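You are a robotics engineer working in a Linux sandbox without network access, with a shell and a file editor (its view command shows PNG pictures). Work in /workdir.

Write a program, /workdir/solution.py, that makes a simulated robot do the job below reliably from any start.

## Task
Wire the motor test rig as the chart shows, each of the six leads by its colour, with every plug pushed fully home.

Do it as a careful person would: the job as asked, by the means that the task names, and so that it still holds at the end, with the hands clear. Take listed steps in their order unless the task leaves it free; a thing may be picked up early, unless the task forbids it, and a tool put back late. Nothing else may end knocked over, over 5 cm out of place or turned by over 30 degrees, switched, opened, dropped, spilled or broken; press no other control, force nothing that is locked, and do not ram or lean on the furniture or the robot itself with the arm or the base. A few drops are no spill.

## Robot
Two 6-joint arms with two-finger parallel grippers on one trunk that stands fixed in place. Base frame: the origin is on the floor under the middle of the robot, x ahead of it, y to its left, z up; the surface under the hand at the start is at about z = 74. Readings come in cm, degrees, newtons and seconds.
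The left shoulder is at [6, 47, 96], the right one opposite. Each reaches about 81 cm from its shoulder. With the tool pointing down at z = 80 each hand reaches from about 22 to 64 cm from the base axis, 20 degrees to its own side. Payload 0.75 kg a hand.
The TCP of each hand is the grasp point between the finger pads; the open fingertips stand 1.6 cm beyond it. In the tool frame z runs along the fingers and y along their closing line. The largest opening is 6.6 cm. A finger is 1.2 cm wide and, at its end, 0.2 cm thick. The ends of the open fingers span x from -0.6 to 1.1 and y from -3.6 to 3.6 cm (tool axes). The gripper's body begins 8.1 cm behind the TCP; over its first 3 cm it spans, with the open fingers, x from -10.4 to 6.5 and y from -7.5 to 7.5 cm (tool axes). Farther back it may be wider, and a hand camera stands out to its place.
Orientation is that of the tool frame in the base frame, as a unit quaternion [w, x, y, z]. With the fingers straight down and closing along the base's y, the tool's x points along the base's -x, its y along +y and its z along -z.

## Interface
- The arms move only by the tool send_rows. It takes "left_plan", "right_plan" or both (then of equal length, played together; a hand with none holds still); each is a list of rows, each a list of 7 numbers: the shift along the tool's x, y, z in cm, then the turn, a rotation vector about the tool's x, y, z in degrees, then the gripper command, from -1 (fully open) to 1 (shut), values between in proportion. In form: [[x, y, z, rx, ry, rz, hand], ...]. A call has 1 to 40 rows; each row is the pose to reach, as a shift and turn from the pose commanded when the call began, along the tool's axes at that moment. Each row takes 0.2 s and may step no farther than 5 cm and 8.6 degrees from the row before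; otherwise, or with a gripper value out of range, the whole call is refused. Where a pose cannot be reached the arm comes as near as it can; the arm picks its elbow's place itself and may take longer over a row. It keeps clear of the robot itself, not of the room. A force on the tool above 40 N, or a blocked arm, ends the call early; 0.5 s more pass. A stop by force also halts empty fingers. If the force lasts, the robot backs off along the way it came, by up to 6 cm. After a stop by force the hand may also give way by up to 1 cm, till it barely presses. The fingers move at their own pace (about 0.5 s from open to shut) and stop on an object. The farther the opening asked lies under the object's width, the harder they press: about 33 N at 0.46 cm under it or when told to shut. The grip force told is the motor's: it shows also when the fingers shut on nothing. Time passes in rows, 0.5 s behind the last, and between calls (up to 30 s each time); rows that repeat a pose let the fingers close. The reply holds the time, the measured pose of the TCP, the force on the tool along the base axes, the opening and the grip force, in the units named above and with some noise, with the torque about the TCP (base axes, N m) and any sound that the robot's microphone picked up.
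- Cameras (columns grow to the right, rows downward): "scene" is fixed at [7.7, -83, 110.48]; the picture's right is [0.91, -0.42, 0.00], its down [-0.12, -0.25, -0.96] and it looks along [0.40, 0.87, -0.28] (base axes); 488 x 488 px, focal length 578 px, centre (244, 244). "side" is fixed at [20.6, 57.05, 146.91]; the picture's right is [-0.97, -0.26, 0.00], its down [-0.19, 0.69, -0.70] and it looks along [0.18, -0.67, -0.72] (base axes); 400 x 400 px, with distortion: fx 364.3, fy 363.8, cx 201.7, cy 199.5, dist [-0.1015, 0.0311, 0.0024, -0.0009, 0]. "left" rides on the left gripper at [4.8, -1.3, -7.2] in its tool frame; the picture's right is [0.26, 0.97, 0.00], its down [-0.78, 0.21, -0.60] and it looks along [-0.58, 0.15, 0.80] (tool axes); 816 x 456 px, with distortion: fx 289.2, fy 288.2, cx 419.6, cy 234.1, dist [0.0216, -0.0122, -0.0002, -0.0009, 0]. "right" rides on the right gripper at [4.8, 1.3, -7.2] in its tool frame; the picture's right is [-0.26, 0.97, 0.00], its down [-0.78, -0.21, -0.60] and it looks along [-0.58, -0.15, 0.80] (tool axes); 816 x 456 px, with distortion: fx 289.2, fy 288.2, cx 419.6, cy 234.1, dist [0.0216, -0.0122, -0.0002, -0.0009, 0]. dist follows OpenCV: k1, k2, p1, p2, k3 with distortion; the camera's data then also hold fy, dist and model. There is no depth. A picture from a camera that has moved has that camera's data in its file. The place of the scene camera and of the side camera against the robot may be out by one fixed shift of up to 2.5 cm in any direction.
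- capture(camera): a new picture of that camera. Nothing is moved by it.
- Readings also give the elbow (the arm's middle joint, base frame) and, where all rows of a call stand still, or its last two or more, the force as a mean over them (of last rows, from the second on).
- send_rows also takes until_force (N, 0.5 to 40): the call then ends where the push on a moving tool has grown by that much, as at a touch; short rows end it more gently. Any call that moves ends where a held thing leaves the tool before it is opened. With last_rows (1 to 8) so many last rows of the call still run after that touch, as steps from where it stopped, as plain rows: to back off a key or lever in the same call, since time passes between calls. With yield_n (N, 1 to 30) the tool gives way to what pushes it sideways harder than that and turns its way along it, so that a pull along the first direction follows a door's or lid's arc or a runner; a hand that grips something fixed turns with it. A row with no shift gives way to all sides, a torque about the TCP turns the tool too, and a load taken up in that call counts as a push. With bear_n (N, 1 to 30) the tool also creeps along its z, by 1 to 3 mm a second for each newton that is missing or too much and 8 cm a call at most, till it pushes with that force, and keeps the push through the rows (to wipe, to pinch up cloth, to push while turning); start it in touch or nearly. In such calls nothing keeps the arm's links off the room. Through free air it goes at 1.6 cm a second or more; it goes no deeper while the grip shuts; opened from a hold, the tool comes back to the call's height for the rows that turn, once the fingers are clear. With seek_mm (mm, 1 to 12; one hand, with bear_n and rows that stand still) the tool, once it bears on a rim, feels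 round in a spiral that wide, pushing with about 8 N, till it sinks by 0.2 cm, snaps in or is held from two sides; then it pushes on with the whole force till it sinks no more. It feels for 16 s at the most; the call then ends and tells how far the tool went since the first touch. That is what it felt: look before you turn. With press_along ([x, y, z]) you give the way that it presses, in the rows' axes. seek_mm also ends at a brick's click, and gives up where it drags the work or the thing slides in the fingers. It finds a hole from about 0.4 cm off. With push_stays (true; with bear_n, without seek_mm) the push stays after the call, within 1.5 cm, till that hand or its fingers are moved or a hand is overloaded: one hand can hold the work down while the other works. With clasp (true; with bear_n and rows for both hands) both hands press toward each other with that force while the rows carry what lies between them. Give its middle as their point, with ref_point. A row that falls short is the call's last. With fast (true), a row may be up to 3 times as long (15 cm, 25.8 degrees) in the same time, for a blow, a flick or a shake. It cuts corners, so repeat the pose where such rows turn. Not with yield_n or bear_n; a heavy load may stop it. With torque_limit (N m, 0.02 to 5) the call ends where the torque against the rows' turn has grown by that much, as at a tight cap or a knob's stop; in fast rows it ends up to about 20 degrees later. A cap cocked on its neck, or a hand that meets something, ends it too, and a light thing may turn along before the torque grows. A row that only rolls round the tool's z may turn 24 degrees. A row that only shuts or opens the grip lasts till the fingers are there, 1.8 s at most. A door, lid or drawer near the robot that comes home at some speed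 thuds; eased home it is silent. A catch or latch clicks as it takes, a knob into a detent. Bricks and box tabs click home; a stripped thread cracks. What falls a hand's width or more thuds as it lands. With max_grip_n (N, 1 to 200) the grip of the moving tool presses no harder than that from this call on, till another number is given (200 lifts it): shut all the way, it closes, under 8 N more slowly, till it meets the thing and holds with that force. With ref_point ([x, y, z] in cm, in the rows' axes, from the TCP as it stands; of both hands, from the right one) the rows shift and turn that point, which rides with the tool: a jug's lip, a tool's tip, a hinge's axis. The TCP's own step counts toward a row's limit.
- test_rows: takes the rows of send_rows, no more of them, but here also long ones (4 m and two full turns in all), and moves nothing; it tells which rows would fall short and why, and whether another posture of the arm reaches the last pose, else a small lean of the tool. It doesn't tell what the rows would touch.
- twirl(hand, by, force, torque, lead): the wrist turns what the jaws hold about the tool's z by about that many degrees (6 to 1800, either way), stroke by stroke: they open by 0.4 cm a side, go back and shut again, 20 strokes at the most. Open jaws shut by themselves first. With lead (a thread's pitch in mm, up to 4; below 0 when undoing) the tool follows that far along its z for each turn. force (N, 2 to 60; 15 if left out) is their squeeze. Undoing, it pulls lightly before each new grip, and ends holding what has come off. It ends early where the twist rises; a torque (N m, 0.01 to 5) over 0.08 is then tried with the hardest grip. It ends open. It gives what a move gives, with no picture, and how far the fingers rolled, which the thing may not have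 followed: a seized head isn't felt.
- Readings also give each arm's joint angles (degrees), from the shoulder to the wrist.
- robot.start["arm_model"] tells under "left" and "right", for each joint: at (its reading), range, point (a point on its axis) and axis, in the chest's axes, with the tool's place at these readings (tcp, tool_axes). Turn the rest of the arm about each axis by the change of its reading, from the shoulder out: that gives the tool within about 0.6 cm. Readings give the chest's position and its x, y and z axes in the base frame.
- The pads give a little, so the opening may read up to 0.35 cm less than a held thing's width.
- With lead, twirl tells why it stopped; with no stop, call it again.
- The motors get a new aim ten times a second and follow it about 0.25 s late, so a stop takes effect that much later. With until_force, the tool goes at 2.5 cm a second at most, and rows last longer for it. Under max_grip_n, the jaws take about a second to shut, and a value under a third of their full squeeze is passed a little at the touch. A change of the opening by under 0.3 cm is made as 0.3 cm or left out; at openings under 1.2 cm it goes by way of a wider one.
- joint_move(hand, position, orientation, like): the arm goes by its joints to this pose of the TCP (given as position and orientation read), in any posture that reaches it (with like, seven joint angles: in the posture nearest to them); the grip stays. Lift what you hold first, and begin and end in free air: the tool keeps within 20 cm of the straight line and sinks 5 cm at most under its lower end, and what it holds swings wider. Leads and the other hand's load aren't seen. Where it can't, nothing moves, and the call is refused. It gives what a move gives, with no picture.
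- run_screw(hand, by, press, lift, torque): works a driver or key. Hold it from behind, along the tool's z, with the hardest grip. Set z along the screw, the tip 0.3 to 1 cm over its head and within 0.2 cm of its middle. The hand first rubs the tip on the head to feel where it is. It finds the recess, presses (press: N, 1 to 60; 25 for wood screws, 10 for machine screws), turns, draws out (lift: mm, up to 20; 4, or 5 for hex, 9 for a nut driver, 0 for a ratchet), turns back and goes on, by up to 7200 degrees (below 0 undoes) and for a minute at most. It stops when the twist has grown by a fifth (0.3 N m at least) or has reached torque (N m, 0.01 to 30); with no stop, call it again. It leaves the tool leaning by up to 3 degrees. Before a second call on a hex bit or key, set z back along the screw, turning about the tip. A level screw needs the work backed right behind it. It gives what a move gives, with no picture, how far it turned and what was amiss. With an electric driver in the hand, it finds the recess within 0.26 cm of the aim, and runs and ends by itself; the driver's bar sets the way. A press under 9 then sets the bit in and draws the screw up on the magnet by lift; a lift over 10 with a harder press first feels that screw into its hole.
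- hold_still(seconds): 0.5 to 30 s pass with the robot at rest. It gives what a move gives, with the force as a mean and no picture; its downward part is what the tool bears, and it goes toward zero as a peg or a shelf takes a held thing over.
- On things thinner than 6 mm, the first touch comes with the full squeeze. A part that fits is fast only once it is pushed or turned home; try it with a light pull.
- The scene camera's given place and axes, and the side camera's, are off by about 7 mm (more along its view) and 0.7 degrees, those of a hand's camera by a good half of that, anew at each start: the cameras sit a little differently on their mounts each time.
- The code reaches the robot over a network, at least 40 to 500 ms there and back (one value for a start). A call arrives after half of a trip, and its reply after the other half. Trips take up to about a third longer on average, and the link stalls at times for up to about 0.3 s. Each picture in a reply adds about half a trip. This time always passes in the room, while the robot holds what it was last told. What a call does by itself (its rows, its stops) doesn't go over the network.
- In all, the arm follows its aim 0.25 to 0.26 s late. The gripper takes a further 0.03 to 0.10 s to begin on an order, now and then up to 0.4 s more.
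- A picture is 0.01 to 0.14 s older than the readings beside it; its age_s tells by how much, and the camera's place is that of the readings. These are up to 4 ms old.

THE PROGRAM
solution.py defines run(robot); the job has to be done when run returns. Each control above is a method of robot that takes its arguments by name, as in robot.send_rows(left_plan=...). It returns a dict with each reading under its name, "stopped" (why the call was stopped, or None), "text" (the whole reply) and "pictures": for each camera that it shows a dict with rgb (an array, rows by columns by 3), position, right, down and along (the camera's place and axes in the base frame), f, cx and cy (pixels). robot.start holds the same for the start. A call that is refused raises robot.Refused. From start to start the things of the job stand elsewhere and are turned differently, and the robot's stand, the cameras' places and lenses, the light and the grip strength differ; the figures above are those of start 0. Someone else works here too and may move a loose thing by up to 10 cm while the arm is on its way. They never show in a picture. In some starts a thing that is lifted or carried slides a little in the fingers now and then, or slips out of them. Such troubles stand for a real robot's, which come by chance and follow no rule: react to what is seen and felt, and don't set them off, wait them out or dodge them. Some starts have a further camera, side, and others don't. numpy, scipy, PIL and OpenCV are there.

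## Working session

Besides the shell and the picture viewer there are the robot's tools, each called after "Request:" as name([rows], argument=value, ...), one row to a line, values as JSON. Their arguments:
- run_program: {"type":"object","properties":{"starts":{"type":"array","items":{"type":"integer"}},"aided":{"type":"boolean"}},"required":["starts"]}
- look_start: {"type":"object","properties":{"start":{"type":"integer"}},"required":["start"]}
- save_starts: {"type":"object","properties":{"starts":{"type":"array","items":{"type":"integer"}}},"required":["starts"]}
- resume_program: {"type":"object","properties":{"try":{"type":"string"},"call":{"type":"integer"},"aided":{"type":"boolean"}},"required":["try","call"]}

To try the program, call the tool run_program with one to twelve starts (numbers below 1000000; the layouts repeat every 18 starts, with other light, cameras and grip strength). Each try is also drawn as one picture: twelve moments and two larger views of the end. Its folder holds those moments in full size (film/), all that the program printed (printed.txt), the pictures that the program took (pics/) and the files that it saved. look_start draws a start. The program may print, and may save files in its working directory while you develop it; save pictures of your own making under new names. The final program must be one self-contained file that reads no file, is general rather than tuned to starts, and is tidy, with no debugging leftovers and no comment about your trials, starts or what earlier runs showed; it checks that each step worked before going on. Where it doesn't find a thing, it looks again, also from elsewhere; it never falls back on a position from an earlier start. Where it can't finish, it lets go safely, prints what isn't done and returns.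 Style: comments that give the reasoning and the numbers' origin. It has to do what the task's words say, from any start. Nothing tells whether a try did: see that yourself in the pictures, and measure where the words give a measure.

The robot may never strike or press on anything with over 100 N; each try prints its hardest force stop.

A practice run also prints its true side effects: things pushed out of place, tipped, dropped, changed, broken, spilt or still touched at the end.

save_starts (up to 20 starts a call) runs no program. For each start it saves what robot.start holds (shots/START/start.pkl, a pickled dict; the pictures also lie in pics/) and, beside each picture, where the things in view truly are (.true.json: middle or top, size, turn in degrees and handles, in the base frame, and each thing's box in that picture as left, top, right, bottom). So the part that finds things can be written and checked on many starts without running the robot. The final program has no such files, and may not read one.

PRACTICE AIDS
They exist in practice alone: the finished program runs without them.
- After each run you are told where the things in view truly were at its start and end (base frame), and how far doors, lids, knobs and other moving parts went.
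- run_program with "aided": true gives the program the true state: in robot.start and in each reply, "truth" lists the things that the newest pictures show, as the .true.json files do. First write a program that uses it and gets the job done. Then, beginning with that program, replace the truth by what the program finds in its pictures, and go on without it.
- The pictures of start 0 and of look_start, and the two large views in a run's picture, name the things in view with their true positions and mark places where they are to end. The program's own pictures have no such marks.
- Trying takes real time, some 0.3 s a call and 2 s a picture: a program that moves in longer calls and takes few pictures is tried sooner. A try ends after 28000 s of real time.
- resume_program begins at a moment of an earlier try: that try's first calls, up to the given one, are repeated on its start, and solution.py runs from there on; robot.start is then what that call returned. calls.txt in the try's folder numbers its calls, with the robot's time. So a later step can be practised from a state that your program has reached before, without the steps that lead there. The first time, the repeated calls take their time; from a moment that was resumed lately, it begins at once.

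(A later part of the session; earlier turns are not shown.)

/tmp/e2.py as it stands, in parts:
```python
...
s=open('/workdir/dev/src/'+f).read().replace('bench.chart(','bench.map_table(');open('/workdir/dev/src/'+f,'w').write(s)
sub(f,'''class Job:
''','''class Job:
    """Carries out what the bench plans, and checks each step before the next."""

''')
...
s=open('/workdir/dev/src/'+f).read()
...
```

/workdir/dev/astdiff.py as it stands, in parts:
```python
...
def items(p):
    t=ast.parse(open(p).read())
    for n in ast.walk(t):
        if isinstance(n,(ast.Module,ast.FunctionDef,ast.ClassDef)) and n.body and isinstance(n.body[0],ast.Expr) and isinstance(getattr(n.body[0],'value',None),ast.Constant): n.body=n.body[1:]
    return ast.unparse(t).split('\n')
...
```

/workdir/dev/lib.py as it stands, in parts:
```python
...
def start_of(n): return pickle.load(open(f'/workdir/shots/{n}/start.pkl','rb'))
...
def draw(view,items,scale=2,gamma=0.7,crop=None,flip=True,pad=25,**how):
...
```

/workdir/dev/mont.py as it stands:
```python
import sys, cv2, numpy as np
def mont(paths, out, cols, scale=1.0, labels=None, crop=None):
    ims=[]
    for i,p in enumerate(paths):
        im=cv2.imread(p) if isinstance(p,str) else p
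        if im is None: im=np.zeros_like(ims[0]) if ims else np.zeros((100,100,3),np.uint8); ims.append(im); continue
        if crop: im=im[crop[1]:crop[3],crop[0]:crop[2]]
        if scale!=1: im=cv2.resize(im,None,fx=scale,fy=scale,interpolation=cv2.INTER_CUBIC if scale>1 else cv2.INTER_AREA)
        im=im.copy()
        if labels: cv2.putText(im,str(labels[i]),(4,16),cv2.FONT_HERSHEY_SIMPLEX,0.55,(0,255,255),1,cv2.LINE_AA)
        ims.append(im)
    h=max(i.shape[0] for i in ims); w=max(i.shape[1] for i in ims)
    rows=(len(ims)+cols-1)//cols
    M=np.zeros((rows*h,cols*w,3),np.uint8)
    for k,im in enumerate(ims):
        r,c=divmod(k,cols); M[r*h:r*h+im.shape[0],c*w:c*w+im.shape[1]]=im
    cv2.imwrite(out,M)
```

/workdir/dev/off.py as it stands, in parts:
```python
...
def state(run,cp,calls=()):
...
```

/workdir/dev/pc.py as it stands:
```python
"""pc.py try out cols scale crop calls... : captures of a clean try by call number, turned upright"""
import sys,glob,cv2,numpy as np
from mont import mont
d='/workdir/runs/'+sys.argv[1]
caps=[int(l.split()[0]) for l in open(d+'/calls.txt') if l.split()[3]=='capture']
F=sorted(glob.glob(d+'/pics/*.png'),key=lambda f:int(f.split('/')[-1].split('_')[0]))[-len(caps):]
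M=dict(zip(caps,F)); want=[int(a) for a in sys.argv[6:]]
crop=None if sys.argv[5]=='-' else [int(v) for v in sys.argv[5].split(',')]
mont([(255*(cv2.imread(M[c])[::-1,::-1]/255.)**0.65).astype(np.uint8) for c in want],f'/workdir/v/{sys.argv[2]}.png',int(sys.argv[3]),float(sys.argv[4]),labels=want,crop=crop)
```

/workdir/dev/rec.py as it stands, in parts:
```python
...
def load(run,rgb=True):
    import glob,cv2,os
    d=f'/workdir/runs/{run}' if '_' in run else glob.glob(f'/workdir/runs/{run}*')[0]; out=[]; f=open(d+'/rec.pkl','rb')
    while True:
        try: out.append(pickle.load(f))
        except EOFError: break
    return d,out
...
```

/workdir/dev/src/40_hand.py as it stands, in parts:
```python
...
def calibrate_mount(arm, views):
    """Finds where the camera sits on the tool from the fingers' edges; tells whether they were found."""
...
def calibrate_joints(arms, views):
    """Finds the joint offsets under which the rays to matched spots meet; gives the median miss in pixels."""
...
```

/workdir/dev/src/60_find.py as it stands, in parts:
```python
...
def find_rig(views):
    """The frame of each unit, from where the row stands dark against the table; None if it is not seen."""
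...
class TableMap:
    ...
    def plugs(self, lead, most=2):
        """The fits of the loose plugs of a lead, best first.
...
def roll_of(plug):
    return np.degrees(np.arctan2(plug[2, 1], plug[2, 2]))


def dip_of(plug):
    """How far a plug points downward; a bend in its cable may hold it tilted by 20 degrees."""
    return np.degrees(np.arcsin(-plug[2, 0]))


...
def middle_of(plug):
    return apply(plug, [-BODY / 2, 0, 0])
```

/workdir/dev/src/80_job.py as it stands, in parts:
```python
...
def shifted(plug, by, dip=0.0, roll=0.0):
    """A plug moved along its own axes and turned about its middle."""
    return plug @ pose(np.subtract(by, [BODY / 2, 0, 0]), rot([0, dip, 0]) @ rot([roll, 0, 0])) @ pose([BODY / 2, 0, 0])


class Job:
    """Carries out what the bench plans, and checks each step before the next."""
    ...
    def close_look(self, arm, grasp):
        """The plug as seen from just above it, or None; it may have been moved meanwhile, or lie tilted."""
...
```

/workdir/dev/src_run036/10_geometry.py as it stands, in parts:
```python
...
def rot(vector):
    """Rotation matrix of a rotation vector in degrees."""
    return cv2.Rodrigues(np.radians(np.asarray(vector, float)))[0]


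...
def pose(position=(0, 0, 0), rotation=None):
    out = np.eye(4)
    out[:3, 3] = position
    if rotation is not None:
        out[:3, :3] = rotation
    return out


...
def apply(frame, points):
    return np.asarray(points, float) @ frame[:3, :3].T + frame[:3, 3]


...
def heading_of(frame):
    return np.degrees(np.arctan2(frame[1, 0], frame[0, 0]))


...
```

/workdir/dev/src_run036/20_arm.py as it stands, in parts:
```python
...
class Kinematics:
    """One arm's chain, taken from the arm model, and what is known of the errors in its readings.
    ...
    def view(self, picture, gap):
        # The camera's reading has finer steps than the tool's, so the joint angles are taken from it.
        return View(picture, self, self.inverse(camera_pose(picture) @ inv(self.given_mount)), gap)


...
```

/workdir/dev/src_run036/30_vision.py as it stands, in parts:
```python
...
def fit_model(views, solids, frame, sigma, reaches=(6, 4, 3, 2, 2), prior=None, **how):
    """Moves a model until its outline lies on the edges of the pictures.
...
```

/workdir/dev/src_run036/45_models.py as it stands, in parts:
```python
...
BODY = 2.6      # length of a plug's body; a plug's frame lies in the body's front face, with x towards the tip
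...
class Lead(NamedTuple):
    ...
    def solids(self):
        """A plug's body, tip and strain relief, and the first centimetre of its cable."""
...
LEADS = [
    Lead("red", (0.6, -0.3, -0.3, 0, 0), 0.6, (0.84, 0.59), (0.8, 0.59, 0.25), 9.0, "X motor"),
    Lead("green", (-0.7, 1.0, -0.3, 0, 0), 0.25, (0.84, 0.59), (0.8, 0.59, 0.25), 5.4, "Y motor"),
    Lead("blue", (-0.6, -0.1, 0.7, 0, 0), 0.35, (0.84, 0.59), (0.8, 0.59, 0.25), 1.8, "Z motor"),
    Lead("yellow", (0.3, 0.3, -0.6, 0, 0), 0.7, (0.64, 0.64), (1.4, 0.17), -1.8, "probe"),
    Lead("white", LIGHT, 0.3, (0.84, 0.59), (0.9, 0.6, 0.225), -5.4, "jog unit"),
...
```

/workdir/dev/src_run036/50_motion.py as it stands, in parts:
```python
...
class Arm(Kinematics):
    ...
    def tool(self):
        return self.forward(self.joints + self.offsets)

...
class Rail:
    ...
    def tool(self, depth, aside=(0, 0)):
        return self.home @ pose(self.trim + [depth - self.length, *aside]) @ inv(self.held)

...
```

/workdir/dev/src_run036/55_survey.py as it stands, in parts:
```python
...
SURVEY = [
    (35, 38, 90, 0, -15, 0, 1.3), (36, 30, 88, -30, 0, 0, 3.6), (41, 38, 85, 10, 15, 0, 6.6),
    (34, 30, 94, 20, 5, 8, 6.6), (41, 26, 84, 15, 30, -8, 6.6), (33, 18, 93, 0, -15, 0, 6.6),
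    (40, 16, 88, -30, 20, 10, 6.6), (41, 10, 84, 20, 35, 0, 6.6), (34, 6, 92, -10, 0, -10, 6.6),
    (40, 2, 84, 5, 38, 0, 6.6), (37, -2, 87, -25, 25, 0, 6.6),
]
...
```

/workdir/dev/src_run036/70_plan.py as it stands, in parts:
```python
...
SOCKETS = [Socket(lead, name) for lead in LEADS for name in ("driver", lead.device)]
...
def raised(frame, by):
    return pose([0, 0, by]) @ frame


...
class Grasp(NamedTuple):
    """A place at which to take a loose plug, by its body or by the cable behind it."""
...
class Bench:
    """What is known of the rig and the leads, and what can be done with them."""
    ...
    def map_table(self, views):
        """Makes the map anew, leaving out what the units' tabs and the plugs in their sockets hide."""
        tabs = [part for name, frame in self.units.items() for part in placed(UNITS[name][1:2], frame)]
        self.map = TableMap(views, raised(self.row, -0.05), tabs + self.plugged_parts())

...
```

```bash
cd /workdir/dev; python pc.py 036_start13211 a 3 0.65 - 280 293 295 308 310 320 331 342 344; cat mk.py mkclean.py; ls src; wc -l src/*; cat lg.py blk.py
```

```text
"""builds a development solution.py: the parts + recorder + log + checkpoints.  mk.py [try:call[:hack file]]... for resumes"""
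import glob,sys
from rec import load
src=''.join(open(f).read()+'\n\n' for f in sorted(glob.glob('/workdir/dev/src/*.py')))
C=[]
for a in sys.argv[1:]:
    run,call,*hack=a.split(':'); call=int(call); d,L=load(run); first=open(d+'/log.txt').readline().split(); base=int(first[1]) if first[0]=='@' else 0
    r=next(r for _,_,r in L[call-base::-1] if 'left_position' in r)
    C.append((r['left_position']+r['right_position'],d,call,open(hack[0]).read() if hack else ''))
src+=f'CANDIDATES={C!r}\n'+open('/workdir/dev/devtail.py').read()
open('/workdir/solution.py','w').write(src)
"""builds the final solution.py from the parts, without the development hooks"""
import glob, re, sys, ast
parts = []
for f in sorted(glob.glob('/workdir/dev/src/*.py')):
    lines = [l for l in open(f).read().rstrip('\n').split('\n')
             if not re.match(r'\s*(note\(|if self\.astray: note\(|checkpoint\(self\))', l)]
    parts.append('\n'.join(lines))
src = '\n\n\n'.join(parts).replace('not (restore(job) or job.survey())', 'not job.survey()') + '\n'
ast.parse(src)
assert not re.search(r'\b(note|checkpoint|restore|open)\(|robot\.n\b|truth', src)
out = sys.argv[1] if len(sys.argv) > 1 else '/workdir/solution.py'
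open(out, 'w').write(src)
print(len(src.split('\n')), 'lines;', 'long:', [(k + 1, len(l)) for k, l in enumerate(src.split('\n')) if len(l) > 120])
# names that are assigned or defined and never read
tree = ast.parse(src)
loads = {n.id for n in ast.walk(tree) if isinstance(n, ast.Name) and isinstance(n.ctx, ast.Load)} | {n.attr for n in ast.walk(tree) if isinstance(n, ast.Attribute) and isinstance(n.ctx, ast.Load)}
for n in ast.walk(tree):
    if isinstance(n, (ast.FunctionDef, ast.ClassDef)) and n.name not in loads and not n.name.startswith('__'): print('unused def', n.name)
    if isinstance(n, ast.Attribute) and isinstance(n.ctx, ast.Store) and n.attr not in loads: print('unused attr', n.attr)
    if isinstance(n, ast.alias) and (n.asname or n.name) not in loads: print('unused import', n.name)
    if isinstance(n, ast.FunctionDef):
        st = {m.id for m in ast.walk(n) if isinstance(m, ast.Name) and isinstance(m.ctx, ast.Store)} | {a.arg for a in n.args.args}
        ld = {m.id for m in ast.walk(n) if isinstance(m, ast.Name) and isinstance(m.ctx, ast.Load)}
        if st - ld - {'_'}: print('unused in', n.name, st - ld - {'_'})
for n in tree.body:
    if isinstance(n, ast.Assign):
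        for m in ast.walk(n.targets[0]):
            if isinstance(m, ast.Name) and m.id not in loads: print('unused const', m.id)
00_head.py
10_geometry.py
20_arm.py
30_vision.py
40_hand.py
45_models.py
50_motion.py
55_survey.py
60_find.py
70_plan.py
80_job.py
    36 src/00_head.py
    49 src/10_geometry.py
    62 src/20_arm.py
   200 src/30_vision.py
   106 src/40_hand.py
    69 src/45_models.py
   209 src/50_motion.py
    30 src/55_survey.py
   219 src/60_find.py
   343 src/70_plan.py
   482 src/80_job.py
  1805 total
"""lg.py run [from to]: compact log"""
import sys,re
L=open(f'/workdir/runs/{sys.argv[1]}/log.txt').read().replace('array(','').split('\n')
a,b=(int(sys.argv[2]),int(sys.argv[3])) if len(sys.argv)>3 else (0,9999)
out=[];cur=0
f=lambda l:[float(x) for x in re.findall(r'-?\d+\.?\d*(?:e-?\d+)?',l)]
line=''
for l in L:
    t=l.strip()
    if t.startswith('@'):
        cur=int(t.split()[1]); 
        if line: out.append(line)
        line=f'@{cur}' if a<=cur<=b else ''; continue
    if not a<=cur<=b: continue
    v=f(t)
    if t.startswith('refind'): line+=f' {t.split()[1]}{int(v[0])}'+''.join(f'({v[k]:.0f},{v[k+1]:.0f} {v[k+3]:.0f}°'+(f' r{v[k+4]:.0f}' if abs(v[k+4])>15 else '')+')' for k in range(1,len(v),5))
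    elif '->' in t: line+=' | '+re.sub(r' t \d.*','',t.split('->')[1]).replace('back ','b').replace('open ','o').replace('risk ','r').replace(' b1.45','').replace(' r0.0 ',' ').replace(' o2.7','').replace('right ','R').replace('left ','L').replace('  ',' ').strip()+' |'
    elif t.startswith('hover'): line+=f' h{v[3]}'+(f'^{v[4]:.0f}' if abs(v[4])>6 else '')
    elif t.startswith('lower'): m=max(abs(v[1]-1.4),abs(v[2]),abs(v[3])); line+=f' d{m:.2f}' if m>0.2 else ''
    elif t.startswith('shut'): line+=f' g{v[0]}'
    elif t.startswith('in hand again'): line+=f' AGAIN{v[0]}({v[2]},{v[4]},{v[6]})' if v[0]>last+0.05 else ''
    elif t.startswith('in hand all'): line+=f' a{v[0]}'
    elif t.startswith('in hand'): line+=f' i{v[0]}'; last=v[0]
    elif t.startswith('socket'): line+=f' s{v[0]}'
    elif t.startswith('aim'): line+=' A'
    elif t.startswith('stroke'): line+='.'
    elif t.startswith('press'): line+=f' {int(v[0])}:{v[1]}'+('*' if 'snap' in t else '')
    elif t.startswith('withdraw'): line+=' W'
    elif t.startswith('seated'): line+=f' {t.split()[1][:3]}{t.split()[2][0]}:{v[0]}/{v[2]}'
    elif t.startswith('MISS'): line+=' M' if max(map(abs,v[1:]))<4 else ' '+t
    else: line+=' '+t[:170]
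out.append(line); print('\n'.join(o for o in out if o))
"""blk.py prefix: the two black plugs in the last inspection of each try"""
import sys, glob, cv2, numpy as np, re
from mont import mont
ims=[];lab=[]
for d in sorted(glob.glob(f'/workdir/runs/{sys.argv[1]}_start*')):
    F=sorted(glob.glob(d+'/pics/*.png'),key=lambda f:int(f.split('/')[-1].split('_')[0]))
    for k in (-12,-9):
        im=cv2.imread(F[k])[::-1,::-1]
        im=(255*(im/255.)**0.55).astype(np.uint8)
        ims.append(im[70:250,290:500]); lab.append(d.split('start')[1]+(' sup' if k==-12 else ' drv'))
mont(ims,'/workdir/v/a.png',6,1.25,labels=lab)
```

View /workdir/v/a.png

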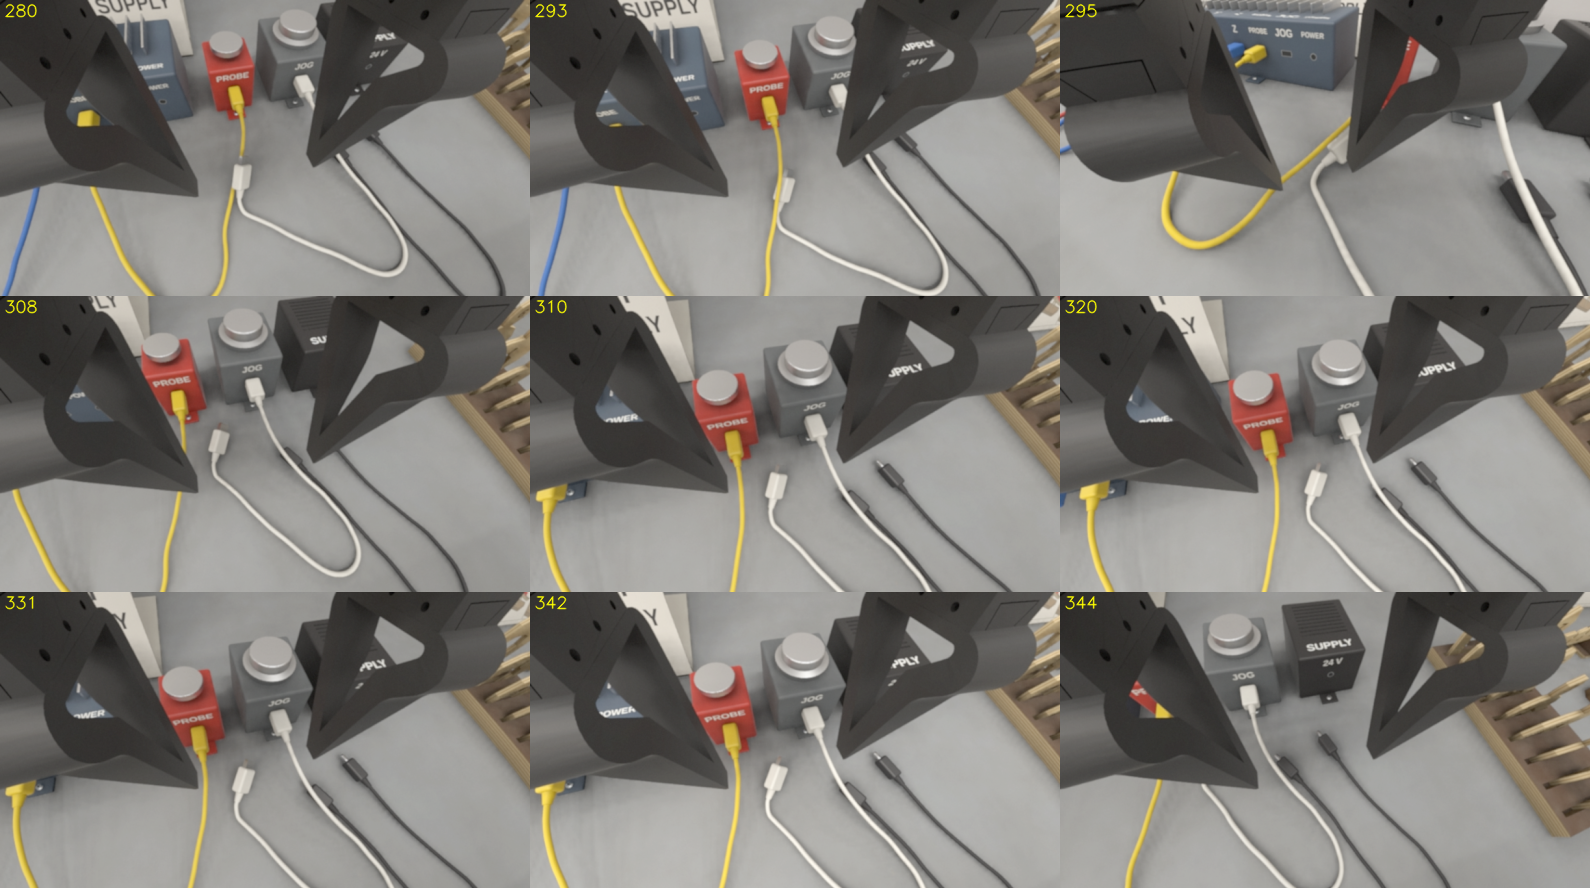

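```bash
cd /workdir; cat > solution.py <<'E'
def run(robot):
    r = robot.capture(camera="right")
    print(r["right_position"], r["right_orientation"], r["right_finger_gap"])
    for t in r.get("truth", []):
        print(t)
E
cat dev/devtail.py; cat dev/rec.py; grep -n "note(\|checkpoint" dev/src/*.py | cut -c1-220
```

```text
import sys, time, traceback, pickle
sys.path.insert(0, '/workdir/dev')
from rec import Recorder, load
np.set_printoptions(precision=2, suppress=True, linewidth=200, legacy='1.25')
_log = open('log.txt', 'w'); _run = run; _states = {}; _t0 = time.time()
def note(*words): print(*words, file=_log, flush=True)
_ARM = ('offsets', 'mount', 'seen_mount', 'given_mount', 'command', 'grip', 'sag')
def checkpoint(job):
    b = job.bench
    _states[job.link.robot.n] = pickle.dumps(dict(arms=[{k: getattr(a, k) for k in _ARM} for a in job.arms], units=b.units, loose={l.name: p for l, p in b.loose.items()},
        plugged=[SOCKETS.index(s) for s in b.plugged], working=job.working and job.working.hand, dips={l.name: d for l, d in b.dips.items()}))
    pickle.dump(_states, open('states.pkl', 'wb')); note('@', job.link.robot.n, round(time.time() - _t0), round(time.process_time()))
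def restore(job):
    if not RESUME: return False
    s = pickle.loads(pickle.load(open(RESUME[0] + '/states.pkl', 'rb'))[RESUME[1]])
    for a, d in zip(job.arms, s['arms']): a.__dict__.update(d)
    b = job.bench = Bench(job.arms, s['units']); b.loose = {l: s['loose'][l.name] for l in LEADS}; b.plugged = {SOCKETS[k] for k in s['plugged']}
    b.dips.update({l: s.get('dips', {}).get(l.name, 0) for l in LEADS})
    job.working = {a.hand: a for a in job.arms}.get(s['working']); return True
RESUME = None
def run(robot):
    global RESUME
    if CANDIDATES:
        here = np.r_[robot.start['left_position'], robot.start['right_position']]
        _, *RESUME = min(CANDIDATES, key=lambda c: norm(here - c[0])); exec(RESUME[2], globals())
    r = Recorder(robot)
    if RESUME:
        first = load(RESUME[0].split('/')[-1])[1][0][2]; r.start = dict(robot.start); r.n = RESUME[1]; note('@', r.n, 0, 0)
        for k in ('arm_model', 'chest position'): r.start.setdefault(k, first[k])
        r.start['pictures'] = first['pictures']
        r.f.seek(0); r.f.truncate(); r.put('start', {}, r.start)
    try: _run(r)
    except Exception:
        note(traceback.format_exc()); raise
    note('real', round(time.time() - _t0), 'cpu', round(time.process_time()))
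import pickle
class Recorder:
    def __init__(s,robot):
        s._r=robot; s.start=robot.start; s.Refused=robot.Refused; s.n=0; s.f=open('rec.pkl','wb'); s.put('start',{},robot.start)
    def put(s,name,kw,r):
        r=dict(r); r['pictures']={c:{k:v for k,v in p.items() if k!='rgb'} for c,p in r.get('pictures',{}).items()}
        pickle.dump((name,kw,r),s.f); s.f.flush()
    def __getattr__(s,name):
        def f(**kw):
            r=getattr(s._r,name)(**kw); s.n+=1; s.put(name,kw,r); return r
        return f
def load(run,rgb=True):
    import glob,cv2,os
    d=f'/workdir/runs/{run}' if '_' in run else glob.glob(f'/workdir/runs/{run}*')[0]; out=[]; f=open(d+'/rec.pkl','rb')
    while True:
        try: out.append(pickle.load(f))
        except EOFError: break
    return d,out
def views_of(run,arms_cls,cal=None):
    """all captured views of a run: (call number, view)"""
    import cv2,glob
    d,L=load(run); start=L[0][2]
    arms={h:arms_cls(h,start) for h in ('left','right')}
    if cal:
        for h,(o,m) in cal.items(): arms[h].offsets=o; arms[h].mount=arms[h].seen_mount=m
    V=[]; last=start; files=iter(picfiles(d))
    for n,(name,kw,r) in enumerate(L):
        if name=='capture':
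            h=kw['camera']; p=dict(r['pictures'][h]); p['rgb']=cv2.imread(next(files))[...,::-1]
            v=arms[h].view(p,last[h+'_finger_gap']); v.call=n; V.append(v)
        elif 'left_position' in r: last=r
    return arms,V
def picfiles(d):
    import glob,os
    return [f for k,f in sorted((int(os.path.basename(f).split('_')[0]),f) for f in glob.glob(d+'/pics/*.png')) if k>0]
dev/src/50_motion.py:63:                note("  STOP", link.robot.n, link.reply["stopped"][:200])
dev/src/50_motion.py:94:            if self.astray: note("  MISS", self.link.robot.n, off, miss)
dev/src/50_motion.py:105:        note("  RESTATE", between(self.command, read_pose(self.link.reply, self.hand)), self.link.reply["text"][-200:].split("chest")[-1])
dev/src/50_motion.py:172:            note("    stroke", miss, "trim", self.trim)
dev/src/50_motion.py:183:        note("    press" if self.length else "    lower", int(max(forces)), between(self.home, self.arm.tool @ self.held @ pose([self.length, 0, 0])), self.arm.link.reply[self.arm.hand + "_wrist_
dev/src/50_motion.py:205:            note("    withdraw", self.tip)
dev/src/80_job.py:72:            note("survey", mounted, units and units["driver"][:3, 3], self.arms[0].offsets, right.offsets)
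dev/src/80_job.py:121:        note("  refind", lead.name, len(views), [(middle_of(f), round(heading_of(f)), round(roll_of(f))) for f in found])
dev/src/80_job.py:135:        note("  hover", (x, z, round(roll_of(best.frame))), round(best.share, 2), round(dip_of(best.frame)), between(grasp.plug, best.frame), self.link.robot.n)
dev/src/80_job.py:142:        note("  in hand", round(best.share, 2), best.count, between(prior, best.frame), views[0].gap, self.link.robot.n)
dev/src/80_job.py:151:            note("  in hand again", round(best.share, 2), best.count, between(prior, best.frame))
dev/src/80_job.py:164:        note("  socket", round(fit.share, 2), fit.count, between(frame, fit.frame))
dev/src/80_job.py:178:        note("  seated", lead.name, socket.unit, round(best.share, 2), best.count, between(home, best.frame), self.link.robot.n)
dev/src/80_job.py:221:                note("  tilted", way and way.pitch)
dev/src/80_job.py:226:            note("  rolled", round(roll_of(plug)), round(roll_of(site)), site[2, 3] - middle_of(plug)[2])
dev/src/80_job.py:235:        note("  shut", arm.gap, self.link.reply[arm.hand + "_wrist_force"])
dev/src/80_job.py:283:                note("  topple", arm.hand, pitch, way, between(end @ fingertips(pitch), arm.tool))
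dev/src/80_job.py:292:            note("  lost", arm.gap)
dev/src/80_job.py:306:            note("  awkward", arm.slack(end), arm.inverse(end), clear_of_rig(end, self.bench.row, 2))
dev/src/80_job.py:311:        note("  in hand all", round(fit.share, 2), fit.count, between(rail.held, fit.frame))
dev/src/80_job.py:324:            note("  aim", aside)
dev/src/80_job.py:393:            checkpoint(self)
dev/src/80_job.py:404:                note("NO WAY", lead.name)
dev/src/80_job.py:406:            note(lead.name, "->", way.socket.unit if way.socket else "TUG" if way.spot is None else "", way.arm.hand, way.pitch, "back", way.grasp.back, f"skew{way.grasp.skew:.0f}" * bool(way.grasp.
dev/src/80_job.py:410:                note("  FAILED pick")
dev/src/80_job.py:419:                note("  FAILED insert")
dev/src/80_job.py:437:            note("  reseat", lead.name, socket.unit, arm.gap)
dev/src/80_job.py:460:            checkpoint(self)
dev/src/80_job.py:482:    note("OPEN", [(socket.lead.name, socket.unit) for socket in faults], "t", job.link.reply["time_s"], "call", robot.n)
```

Request:
resume_program(try="036_start13211", call=312, aided=true)

```text
start 13211: the program crashed; ended at 631 s after 1 calls; force stops 0; side effects: none; picture: runs/037_start13211/film.png
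truly, at the start (base frame, cm): red lead middle [26.9, 12.5, 74.3]; red plug middle [38.9, 12.0, 74.6], turned -105.0 degrees; red plug middle [37.4, 6.6, 74.6], turned -107.0 degrees; green lead middle [26.7, 24.9, 74.3]; green plug middle [38.7, 23.8, 74.6], turned -109.0 degrees; green plug middle [36.9, 18.5, 74.6], turned -109.0 degrees; blue lead middle [33.5, 5.7, 74.3]; blue plug middle [45.1, 8.4, 74.6], turned -90.0 degrees; blue plug middle [45.1, 2.8, 74.6], turned -90.0 degrees; yellow lead middle [34.5, -16.0, 74.3]; yellow plug middle [46.6, -14.1, 74.6], turned -95.0 degrees; yellow plug middle [46.1, -19.7, 74.6], turned -95.0 degrees; white lead middle [28.4, -30.9, 74.3]; white plug middle [39.3, -25.9, 74.6], turned -79.0 degrees; white plug middle [40.4, -31.4, 74.6], turned -79.0 degrees; black lead middle [31.7, -44.0, 74.3]
truly, at the end (base frame, cm): red lead middle [39.2, 7.3, 76.1]; red plug middle [50.1, 15.5, 78.0], turned -89.0 degrees; red plug middle [50.1, -1.0, 78.0], turned -90.0 degrees; green lead middle [26.7, 24.9, 74.3]; green plug middle [38.7, 23.8, 74.6], turned -109.0 degrees; green plug middle [36.9, 18.5, 74.6], turned -109.0 degrees; blue lead middle [39.1, -0.3, 76.0]; blue plug middle [50.1, 7.5, 78.0], turned -89.0 degrees; blue plug middle [50.1, -8.2, 78.0], turned -91.0 degrees; yellow lead middle [39.0, -19.5, 76.0]; yellow plug middle [50.3, -11.8, 78.0], turned -90.0 degrees; yellow plug middle [50.4, -27.0, 78.0], turned -90.0 degrees; white lead middle [37.7, -36.0, 75.1]; white plug middle [45.7, -30.2, 75.4], turned -92.0 degrees; white plug middle [50.1, -35.5, 78.0], turned -90.0 degrees; black lead middle [32.2, -45.3, 74.3]
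Traceback (most recent call last):
  File "solution.py", line 3, in run
    print(r["right_position"], r["right_orientation"], r["right_finger_gap"])
          ~^^^^^^^^^^^^^^^^^^
KeyError: 'right_position'
```

```bash
cd /workdir; cp dev/clean036.py solution.py; ls -t runs | head -3
```

```text
037_start13211
036_start13211
036_start371991
```

Request:
save_starts(starts=[13211])

```text
shots/13211: start.pkl, pics/000_scene.true.json, pics/000_right.true.json, pics/000_left.true.json, pics/000_side.true.json
```

```bash
cd /workdir; ls runs/036_start13211 runs/036_start13211/pics | head -20; cat runs/036_start13211/pics/*_left.json | head -c 700; echo; cat dev/lib.py dev/hv4.py dev/mont.py
```

```text
runs/036_start13211:
calls.txt
film
film.png
pics
printed.txt
solution.py

runs/036_start13211/pics:
000_left.json
000_left.png
000_right.json
000_right.png
000_scene.json
000_scene.png
000_side.json
000_side.png
004_left.json
004_left.png
006_left.json
{"position": [29.27, 7.63, 105.87], "right": [-0.2519, 0.9677, 0.0147], "down": [0.7831, 0.1948, 0.5907], "along": [0.5688, 0.1604, -0.8068], "f": 289.2, "cx": 419.6, "cy": 234.1, "fy": 288.2, "dist": [0.0216, -0.0122, -0.0002, -0.0009, 0], "model": "radial", "age_s": 0.11}{"position": [31.86, 36.82, 98.02], "right": [-0.2397, 0.9689, 0.0607], "down": [0.9059, 0.2008, 0.3727], "along": [0.349, 0.1443, -0.926], "f": 289.2, "cx": 419.6, "cy": 234.1, "fy": 288.2, "dist": [0.0216, -0.0122, -0.0002, -0.0009, 0], "model": "radial", "age_s": 0.085}{"position": [30.97, 31.27, 95.23], "right": [0.2645, 0.9644, -0.0011], "down": [0.775, -0.2118, 0.5954], "along": [0.5739, -0.1583, -0.8034], "f": 289.2
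"""dev loader: executes the src parts in one namespace"""
import glob as _g, os as _os
for _f in sorted(_g.glob('/workdir/dev/src/*.py')):
    exec(compile(open(_f).read(),_f,'exec'))
import pickle
np.set_printoptions(precision=2,suppress=True,linewidth=170)
from mont import mont
def start_of(n): return pickle.load(open(f'/workdir/shots/{n}/start.pkl','rb'))
def oldpics(run): return [e for e in pickle.load(open(f'/workdir/runs/{run}/log.pkl','rb')) if e['kind']=='pic']
def draw(view,items,scale=2,gamma=0.7,crop=None,flip=True,pad=25,**how):
    im=(255*(view.rgb[...,::-1]/255.)**gamma).astype(np.uint8)
    im=cv2.resize(im,None,fx=scale,fy=scale,interpolation=cv2.INTER_CUBIC); allp=[]
    for k,(solids,frame) in enumerate(items):
        p,n,o=visible_outline(view,solids,frame,**how)
        if not len(p): continue
        uv=(view.project(apply(frame,p))+0.5)*scale-0.5; allp.append(uv)
        for u in uv: cv2.circle(im,(int(round(u[0]*16)),int(round(u[1]*16))),12,[(0,255,255),(255,0,255),(255,255,0)][k%3],-1,cv2.LINE_AA,4)
    if crop=='auto' and allp:
        a=np.vstack(allp); lo=np.maximum(a.min(0)-pad*scale,0).astype(int); hi=(a.max(0)+pad*scale).astype(int); im=im[lo[1]:hi[1],lo[0]:hi[0]]
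    elif isinstance(crop,tuple): im=im[int(max(crop[1],0)*scale):int(crop[3]*scale),int(max(crop[0],0)*scale):int(crop[2]*scale)]
    return np.ascontiguousarray(im[::-1,::-1]) if flip else im
from lib import *
D=pickle.load(open('cache/hv3.pkl','rb')); print(len(D))
def pick(G,stop):
    fits=[]
    for g in G:
        fits+=g; best=max(fits,key=lambda f:f[1]-(abs(dip_of(f[0]))+abs(roll_of(f[0])))/200)
        if best[1]>stop: break
    return best
for r,plug,G in D:
    a,b=pick(G,0.55),pick(G,0.75)
    if a is not b or abs(roll_of(a[0]))>10 and '122' not in r[0]: print(r[0],r[1],r[2],'g',r[5],'|',round(a[1],2),round(roll_of(a[0])),round(dip_of(a[0])),'>',round(b[1],2),round(roll_of(b[0])),round(dip_of(b[0])),middle_of(b[0])-middle_of(a[0]))
import sys, cv2, numpy as np
def mont(paths, out, cols, scale=1.0, labels=None, crop=None):
    ims=[]
    for i,p in enumerate(paths):
        im=cv2.imread(p) if isinstance(p,str) else p
        if im is None: im=np.zeros_like(ims[0]) if ims else np.zeros((100,100,3),np.uint8); ims.append(im); continue
        if crop: im=im[crop[1]:crop[3],crop[0]:crop[2]]
        if scale!=1: im=cv2.resize(im,None,fx=scale,fy=scale,interpolation=cv2.INTER_CUBIC if scale>1 else cv2.INTER_AREA)
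        im=im.copy()
        if labels: cv2.putText(im,str(labels[i]),(4,16),cv2.FONT_HERSHEY_SIMPLEX,0.55,(0,255,255),1,cv2.LINE_AA)
        ims.append(im)
    h=max(i.shape[0] for i in ims); w=max(i.shape[1] for i in ims)
    rows=(len(ims)+cols-1)//cols
    M=np.zeros((rows*h,cols*w,3),np.uint8)
    for k,im in enumerate(ims):
        r,c=divmod(k,cols); M[r*h:r*h+im.shape[0],c*w:c*w+im.shape[1]]=im
    cv2.imwrite(out,M)
```

```bash
cd /workdir/dev; cat > fl1.py <<'E'
from lib import *
import json,glob,os
def note(*a): pass
d='/workdir/runs/036_start13211'
caps=[int(l.split()[0]) for l in open(d+'/calls.txt') if l.split()[3]=='capture']
F=sorted(glob.glob(d+'/pics/*.png'),key=lambda f:int(f.split('/')[-1].split('_')[0]))[-len(caps):]
M=dict(zip(caps,F))
start=start_of(13211)
arms={h:Kinematics(h,start) for h in ('left','right')}
def V(c,gap):
    f=M[c]; p=json.load(open(f[:-4]+'.json')); p['rgb']=cv2.imread(f)[...,::-1]
    return arms['left' if 'left' in f else 'right'].view(p,gap)
if os.path.exists('cache/fl1.pkl'):
    cal,units=pickle.load(open('cache/fl1.pkl','rb'))
    for h,(o,m) in cal.items(): arms[h].offsets=o; arms[h].mount=arms[h].seen_mount=m
else:
    vs=[V(c,SURVEY[k%11][6]) for k,c in enumerate(caps[:22])]
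    print(calibrate_mount(arms['left'],vs[:4]),calibrate_mount(arms['right'],vs[11:15]),calibrate_joints(list(arms.values()),vs))
    units=find_rig(vs); pickle.dump(({h:(a.offsets,a.mount) for h,a in arms.items()},units),open('cache/fl1.pkl','wb'))
b=Bench(list(arms.values()),units); W=LEADS[4]
b.plugged={s for s in SOCKETS if s.lead.name in('red','blue','yellow') or s.unit=='jog unit'}
def desc(f): return f'{middle_of(f)} h{heading_of(f):.0f} dip{dip_of(f):.0f} roll{roll_of(f):.0f}'
if __name__=='__main__':
  print(units['driver'][:3,3])
  ims=[]
  for tops,hov in (((308,310),312),((320,),322),((331,),333)):
    T=[V(c,6.6) for c in tops]; b.map_table(T); f=b.map.plugs(W,1)[0]; print(tops,desc(f.frame),round(f.share,2))
    h=V(hov,3.3); print('  tool',h.tool[:3,3])
    class A: look=staticmethod(lambda:h)
    class J: link=type('L',(),dict(robot=type('R',(),dict(n=0))))
    g=Grasp(W,f.frame,1.45,0,None,2.7,0,0)
    p=Job.close_look(J,A,g); print('  close',p is not None and desc(p), p is not None and fit_model([h],W.solids(),p,[.1]*6,(2,)).share)
    best=max((fit_model(T+[h],W.solids(),raised(shifted(f.frame,[x,0,0],dip,roll),z),[.5,.5,.5,10,10,8],(14,9,5,3,2)) for x in (0,-1) for z in (0,.8) for dip in (0,-20,-35) for roll in (0,45,-45,90)),key=lambda f:f.share)
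    print('  joint',desc(best.frame),best.share)
    ims+=[draw(T[-1],[(W.solids(),f.frame),(W.solids(),best.frame)],4,crop='auto'),draw(h,[(W.solids(),p if p is not None else f.frame),(W.solids(),best.frame)],2,crop='auto')]
  mont(ims,'/workdir/v/a.png',3)
E
python fl1.py
```

```text
True True 0.233818481778995
[51.79 -9.43 73.55]
(308, 310) [ 46.34 -29.76  74.4 ] h-27 dip-1 roll-39 0.65
  tool [ 46.39 -29.06  79.37]Traceback (most recent call last):
  File "/workdir/dev/fl1.py", line 32, in <module>
    p=Job.close_look(J,A,g); print('  close',p is not None and desc(p), p is not None and fit_model([h],W.solids(),p,[.1]*6,(2,)).share)
  File "/workdir/dev/src/80_job.py", line 135, in close_look
    note("  hover", (x, z, round(roll_of(best.frame))), round(best.share, 2), round(dip_of(best.frame)), between(grasp.plug, best.frame), self.link.robot.n)
    ^^^^
NameError: name 'note' is not defined. Did you mean: 'None'?
```

View /workdir/v/a.png

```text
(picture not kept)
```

```bash
cd /workdir/dev; sed -i 's/^def note(\*a): pass/import lib; lib.note=lambda *a:None/' fl1.py; python fl1.py
```

```text
[51.79 -9.43 73.55]
(308, 310) [ 46.34 -29.76  74.4 ] h-27 dip-1 roll-39 0.65
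  tool [ 46.39 -29.06  79.37]
  close [ 46.33 -29.7   74.77] h-29 dip-15 roll-11 0.636277885588998
  joint [ 46.31 -29.71  74.68] h-28 dip-20 roll51 0.6458579816558593
(320,) [ 46.21 -30.31  74.17] h-34 dip0 roll-9 0.82
  tool [ 45.83 -29.88  78.7 ]
  close [ 46.39 -30.42  74.48] h-35 dip-15 roll-11 0.648231039322971
  joint [ 46.17 -30.2   74.93] h-34 dip-21 roll57 0.727544402795619
(331,) [ 46.27 -29.9   74.15] h-31 dip0 roll-10 0.8
  tool [ 45.06 -28.89  79.08]
  close [ 46.34 -29.97  74.57] h-33 dip-13 roll-11 0.6158051762499236
  joint [ 46.22 -29.85  74.9 ] h-33 dip-20 roll56 0.7536191136199516
```

View /workdir/v/a.png

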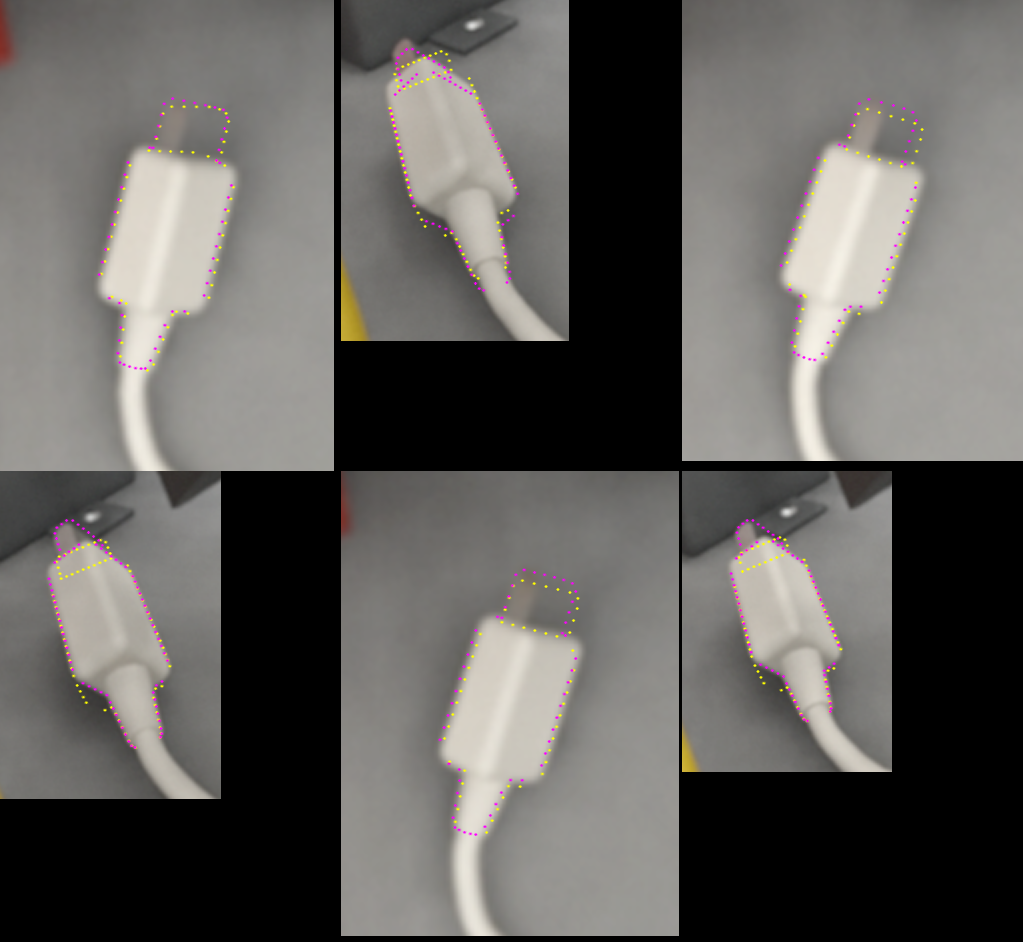

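```bash
cd /workdir/dev; cat > fl2.py <<'E'
from fl1 import *
import time
# all hover looks of the struggle: a capture followed by sends, preceded by an overhead capture
L=[l.split()[3] for l in open(d+'/calls.txt')]
for top,hov in ((310,312),(320,322),(331,333),(521,523),(583,585),(691,693),(877,879)):
    if top not in M: top=max(c for c in caps if c<hov)
    T=[V(top,6.6)]; b.map_table(T); fs=b.map.plugs(W,1)
    if not fs: print(hov,'none'); continue
    f=fs[0]; print(top,hov,desc(f.frame),round(f.share,2))
    h=V(hov,3.3); t=time.process_time(); fits=[]
    for x,z in itertools.product((0,-0.5,0.5),(0,0.4)):
        G=[raised(shifted(f.frame,[x,0,0],dip,roll),z+abs(dip)/45+abs(roll)/120) for dip in (0,-12,15) for roll in (0,-22,22,-45,45,-67,67)]
        fits+=[fit_model([h],W.solids(),g,[0.4,0.4,0.2,5,5,6],(14,9,5,3,2)) for g in G]
        best=max(fits,key=lambda fit: fit.share-(abs(dip_of(fit.frame))+abs(roll_of(fit.frame)))/200)
        raw=max(fits,key=lambda fit: fit.share)
        if (x,z) in((0,0),(0.5,0.4)): print('   ',x,z,'pen',desc(best.frame),round(best.share,2),'| raw',desc(raw.frame),round(raw.share,2),round(time.process_time()-t,1))
E
python fl2.py; cat hv3.py; sed -n 122,137p src/80_job.py
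```

```text
310 312 [ 46.3  -29.76  74.16] h-28 dip1 roll-10 0.74
    0 0 pen [ 46.42 -29.77  74.65] h-29 dip-14 roll-12 0.64 | raw [ 46.18 -29.59  75.05] h-29 dip-18 roll56 0.88 0.2
    0.5 0.4 pen [ 46.38 -29.74  74.68] h-29 dip-14 roll-10 0.64 | raw [ 46.18 -29.59  75.05] h-29 dip-18 roll56 0.88 1.4
320 322 [ 46.21 -30.31  74.17] h-34 dip0 roll-9 0.82
    0 0 pen [ 46.09 -30.13  75.  ] h-35 dip-18 roll58 0.9 | raw [ 46.09 -30.13  75.  ] h-35 dip-18 roll58 0.9 0.2
    0.5 0.4 pen [ 46.03 -30.07  75.06] h-35 dip-16 roll58 0.9 | raw [ 46.09 -30.13  75.  ] h-35 dip-18 roll58 0.9 1.4
331 333 [ 46.27 -29.9   74.15] h-31 dip0 roll-10 0.8
    0 0 pen [ 46.09 -29.74  75.01] h-33 dip-17 roll58 0.9 | raw [ 46.09 -29.74  75.01] h-33 dip-17 roll58 0.9 0.2
    0.5 0.4 pen [ 46.08 -29.75  74.89] h-33 dip-13 roll-6 0.63 | raw [ 46.09 -29.74  75.01] h-33 dip-17 roll58 0.9 1.4
521 523 [ 44.88 -29.92  74.12] h-15 dip-0 roll7 0.75
    0 0 pen [ 44.77 -29.72  75.01] h-14 dip-19 roll52 0.87 | raw [ 44.77 -29.72  75.01] h-14 dip-19 roll52 0.87 0.2
    0.5 0.4 pen [ 44.99 -29.8   74.66] h-14 dip-15 roll-2 0.62 | raw [ 44.77 -29.72  75.01] h-14 dip-19 roll52 0.87 1.4
583 585 [ 43.56 -33.98  74.36] h-24 dip4 roll30 0.72
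    0 0 pen [ 43.35 -33.78  75.08] h-25 dip-17 roll50 0.89 | raw [ 43.35 -33.78  75.08] h-25 dip-17 roll50 0.89 0.3
    0.5 0.4 pen [ 43.35 -33.78  75.08] h-25 dip-17 roll50 0.89 | raw [ 43.35 -33.78  75.08] h-25 dip-17 roll50 0.89 1.5
691 693 [ 44.92 -32.46  74.13] h-54 dip-0 roll-8 0.69
    0 0 pen [ 44.78 -32.34  74.79] h-57 dip-9 roll-6 0.64 | raw [ 44.71 -32.25  75.1 ] h-57 dip-16 roll53 0.87 0.2
    0.5 0.4 pen [ 44.71 -32.24  74.93] h-57 dip-8 roll-7 0.69 | raw [ 44.75 -32.32  75.03] h-57 dip-17 roll52 0.87 1.4
877 879 [ 45.79 -29.88  74.17] h-37 dip0 roll-11 0.71
    0 0 pen [ 45.68 -29.77  75.06] h-35 dip-14 roll38 0.9 | raw [ 45.73 -29.79  74.99] h-36 dip-17 roll54 0.94 0.2
    0.5 0.4 pen [ 45.47 -29.74  75.24] h-34 dip-10 roll6 0.78 | raw [ 45.69 -29.78  75.03] h-36 dip-17 roll54 0.95 1.4
"""close_look variants on all recorded hover pictures: dumps all fits"""
from off import *
import lib,glob,sys,functools,time,re
rec.load=functools.lru_cache(2)(rec.load)
R=pickle.load(open('cache/ro1.pkl','rb')); out=[]
for run in sorted({r[0] for r in R if r[0][:3] in('024','026','027')}):
    T=open(f'/workdir/runs/{run}/log.txt').read().split('\n')
    for r in R:
        if r[0]!=run: continue
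        cp,call=r[1],int(r[7]); k=next(k for k,l in enumerate(T) if l.startswith(f'@ {cp} ')); ref=next(l for l in T[k:] if 'refind' in l)
        v=[float(x) for x in re.findall(r'-?\d+\.?\d*(?:e-?\d+)?',ref)][1:]; b,arms,V=state(run,cp,[call]); view=V[call]
        P=[pose(v[i:i+3],rot([0,0,v[i+3]])@rot([v[i+4],0,0]))@pose([BODY/2,0,0]) for i in range(0,len(v),5)]
        plug=min(P,key=lambda p:norm(middle_of(p)[:2]-apply(view.tool,[0.35,0,1.2])[:2])); lead=next(l for l in LEADS if l.name==r[2])
        G=[]
        for x,z in itertools.product((0,-0.5,0.5),(0,0.4)):
            starts=[raised(shifted(plug,[x,0,0],dip,roll),z+abs(dip)/45+abs(roll)/120) for dip in (0,-12,15) for roll in (0,-28,28)]
            G.append([tuple(fit_model([view],lead.solids(),s,[0.4,0.4,0.2,5,5,6],(14,9,5,3,2))) for s in starts])
        out.append((r,plug,G))
pickle.dump(out,open('cache/hv3.pkl','wb'))

    def close_look(self, arm, grasp):
        """The plug as seen from just above it, or None; it may have been moved meanwhile, or lie tilted."""
        view, fits = arm.look(), []
        for x, z in itertools.product((0, -0.5, 0.5), (0, 0.4)):
            # Tilted or rolled, a plug rests on an end or an edge, with its middle higher.
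            guesses = [raised(shifted(grasp.plug, [x, 0, 0], dip, roll), z + abs(dip) / 45 + abs(roll) / 120)
                       for dip in (0, -12, 15) for roll in (0, -22, 22, -45, 45)]
            fits += [fit_model([view], grasp.lead.solids(), guess, [0.4, 0.4, 0.2, 5, 5, 6], (14, 9, 5, 3, 2))
                     for guess in guesses]
            best = max(fits, key=lambda fit: fit.share - (abs(dip_of(fit.frame)) + abs(roll_of(fit.frame))) / 200)
            if best.share > 0.55:
                break
        note("  hover", (x, z, round(roll_of(best.frame))), round(best.share, 2), round(dip_of(best.frame)), between(grasp.plug, best.frame), self.link.robot.n)
        return best.frame if best.share > 0.5 else None
```

```bash
cd /workdir/dev; awk '$4=="capture" && $1>880 && $1<1012{printf $1" "}' ../runs/036_start13211/calls.txt; echo; cat off.py; cat > hv5.py <<'E'
"""close_look with and without a cap on the penalty, on all recorded hover pictures"""
from off import *
import lib,glob,sys,functools,re
from multiprocessing import Pool
rec.load=functools.lru_cache(2)(rec.load)
def one(run):
    T=open(f'/workdir/runs/{run}/log.txt').read().split('\n'); out=[]; cp=ref=None
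    for k,l in enumerate(T):
        if l.startswith('@ '): cp=int(l.split()[1])
        if 'refind' in l: ref=l
        if l.strip().startswith('hover') and ref:
            call=int(l.split()[-1]); lead=next(x for x in LEADS if x.name==ref.split()[1])
            shut=next((x.split()[1] for x in T[k+1:k+14] if x.strip().startswith('shut')),None)
            v=[float(x) for x in re.findall(r'-?\d+\.?\d*(?:e-?\d+)?',ref)][1:]
            try: b,arms,V=state(run,cp,[call])
            except Exception as e: continue
            view=V[call]
            P=[pose(v[i:i+3],rot([0,0,v[i+3]])@rot([v[i+4],0,0]))@pose([BODY/2,0,0]) for i in range(0,len(v),5)]
            plug=min(P,key=lambda p:norm(middle_of(p)[:2]-apply(view.tool,[0.35,0,1.2])[:2]))
            G=[]
            for x,z in itertools.product((0,-0.5,0.5),(0,0.4)):
                S=[raised(shifted(plug,[x,0,0],dip,roll),z+abs(dip)/45+abs(roll)/120) for dip in (0,-12,15) for roll in (0,-22,22,-45,45)]
                G.append([tuple(fit_model([view],lead.solids(),s,[0.4,0.4,0.2,5,5,6],(14,9,5,3,2))) for s in S])
                if len(G)>1 and max(f[1] for f in G[0] if abs(roll_of(f[0]))<15 or True)>0.8: break
            out.append((run,cp,call,lead.name,shut,plug,G))
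    return out
runs=[d.split('/')[-1] for p in ('024','026','027','030') for d in sorted(glob.glob(f'/workdir/runs/{p}_*'))]
with Pool(4) as p: R=sum(p.map(one,runs),[])
pickle.dump(R,open('cache/hv5.pkl','wb')); print(len(R))
E
nproc; OMP_NUM_THREADS=1 timeout 560 python hv5.py
```

```text
891 893 895 905 907 918 920 922 924 926 928 930 932 934 936 939 941 943 946 959 961 963 965 974 976 978 990 992 994 996 998 1000 1008 1010 
"""offline: state(run, checkpoint) -> bench, arms, views by call"""
from lib import *
import rec,types
def note(*a): print(*a)
import lib; lib.note=note
def state(run,cp,calls=()):
    d,L=rec.load(run); first=open(d+'/log.txt').readline().split(); base=int(first[1]) if first[0]=='@' else 0
    s=pickle.loads(pickle.load(open(d+'/states.pkl','rb'))[cp])
    link=Link(types.SimpleNamespace(start=L[0][2],n=0)); arms=[Arm(h,link) for h in ('left','right')]
    for a,x in zip(arms,s['arms']): a.__dict__.update(x)
    b=Bench(arms,s['units']); b.loose={l:s['loose'][l.name] for l in LEADS}; b.plugged={SOCKETS[k] for k in s['plugged']}
    F=rec.picfiles(d); caps=[n for n,(name,_,_) in enumerate(L) if name=='capture']; F=F[-len(caps):]; V={}
    for n,f in zip(caps,F):
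        if n+base in calls:
            h=L[n][1]['camera']; p=dict(L[n][2]['pictures'][h]); p['rgb']=cv2.imread(f)[...,::-1]
            last=next(r for name,_,r in L[n::-1] if 'left_position' in r)
            V[n+base]=arms[h=='right'].view(p,last[h+'_finger_gap'])
    return b,arms,V
2
756
```

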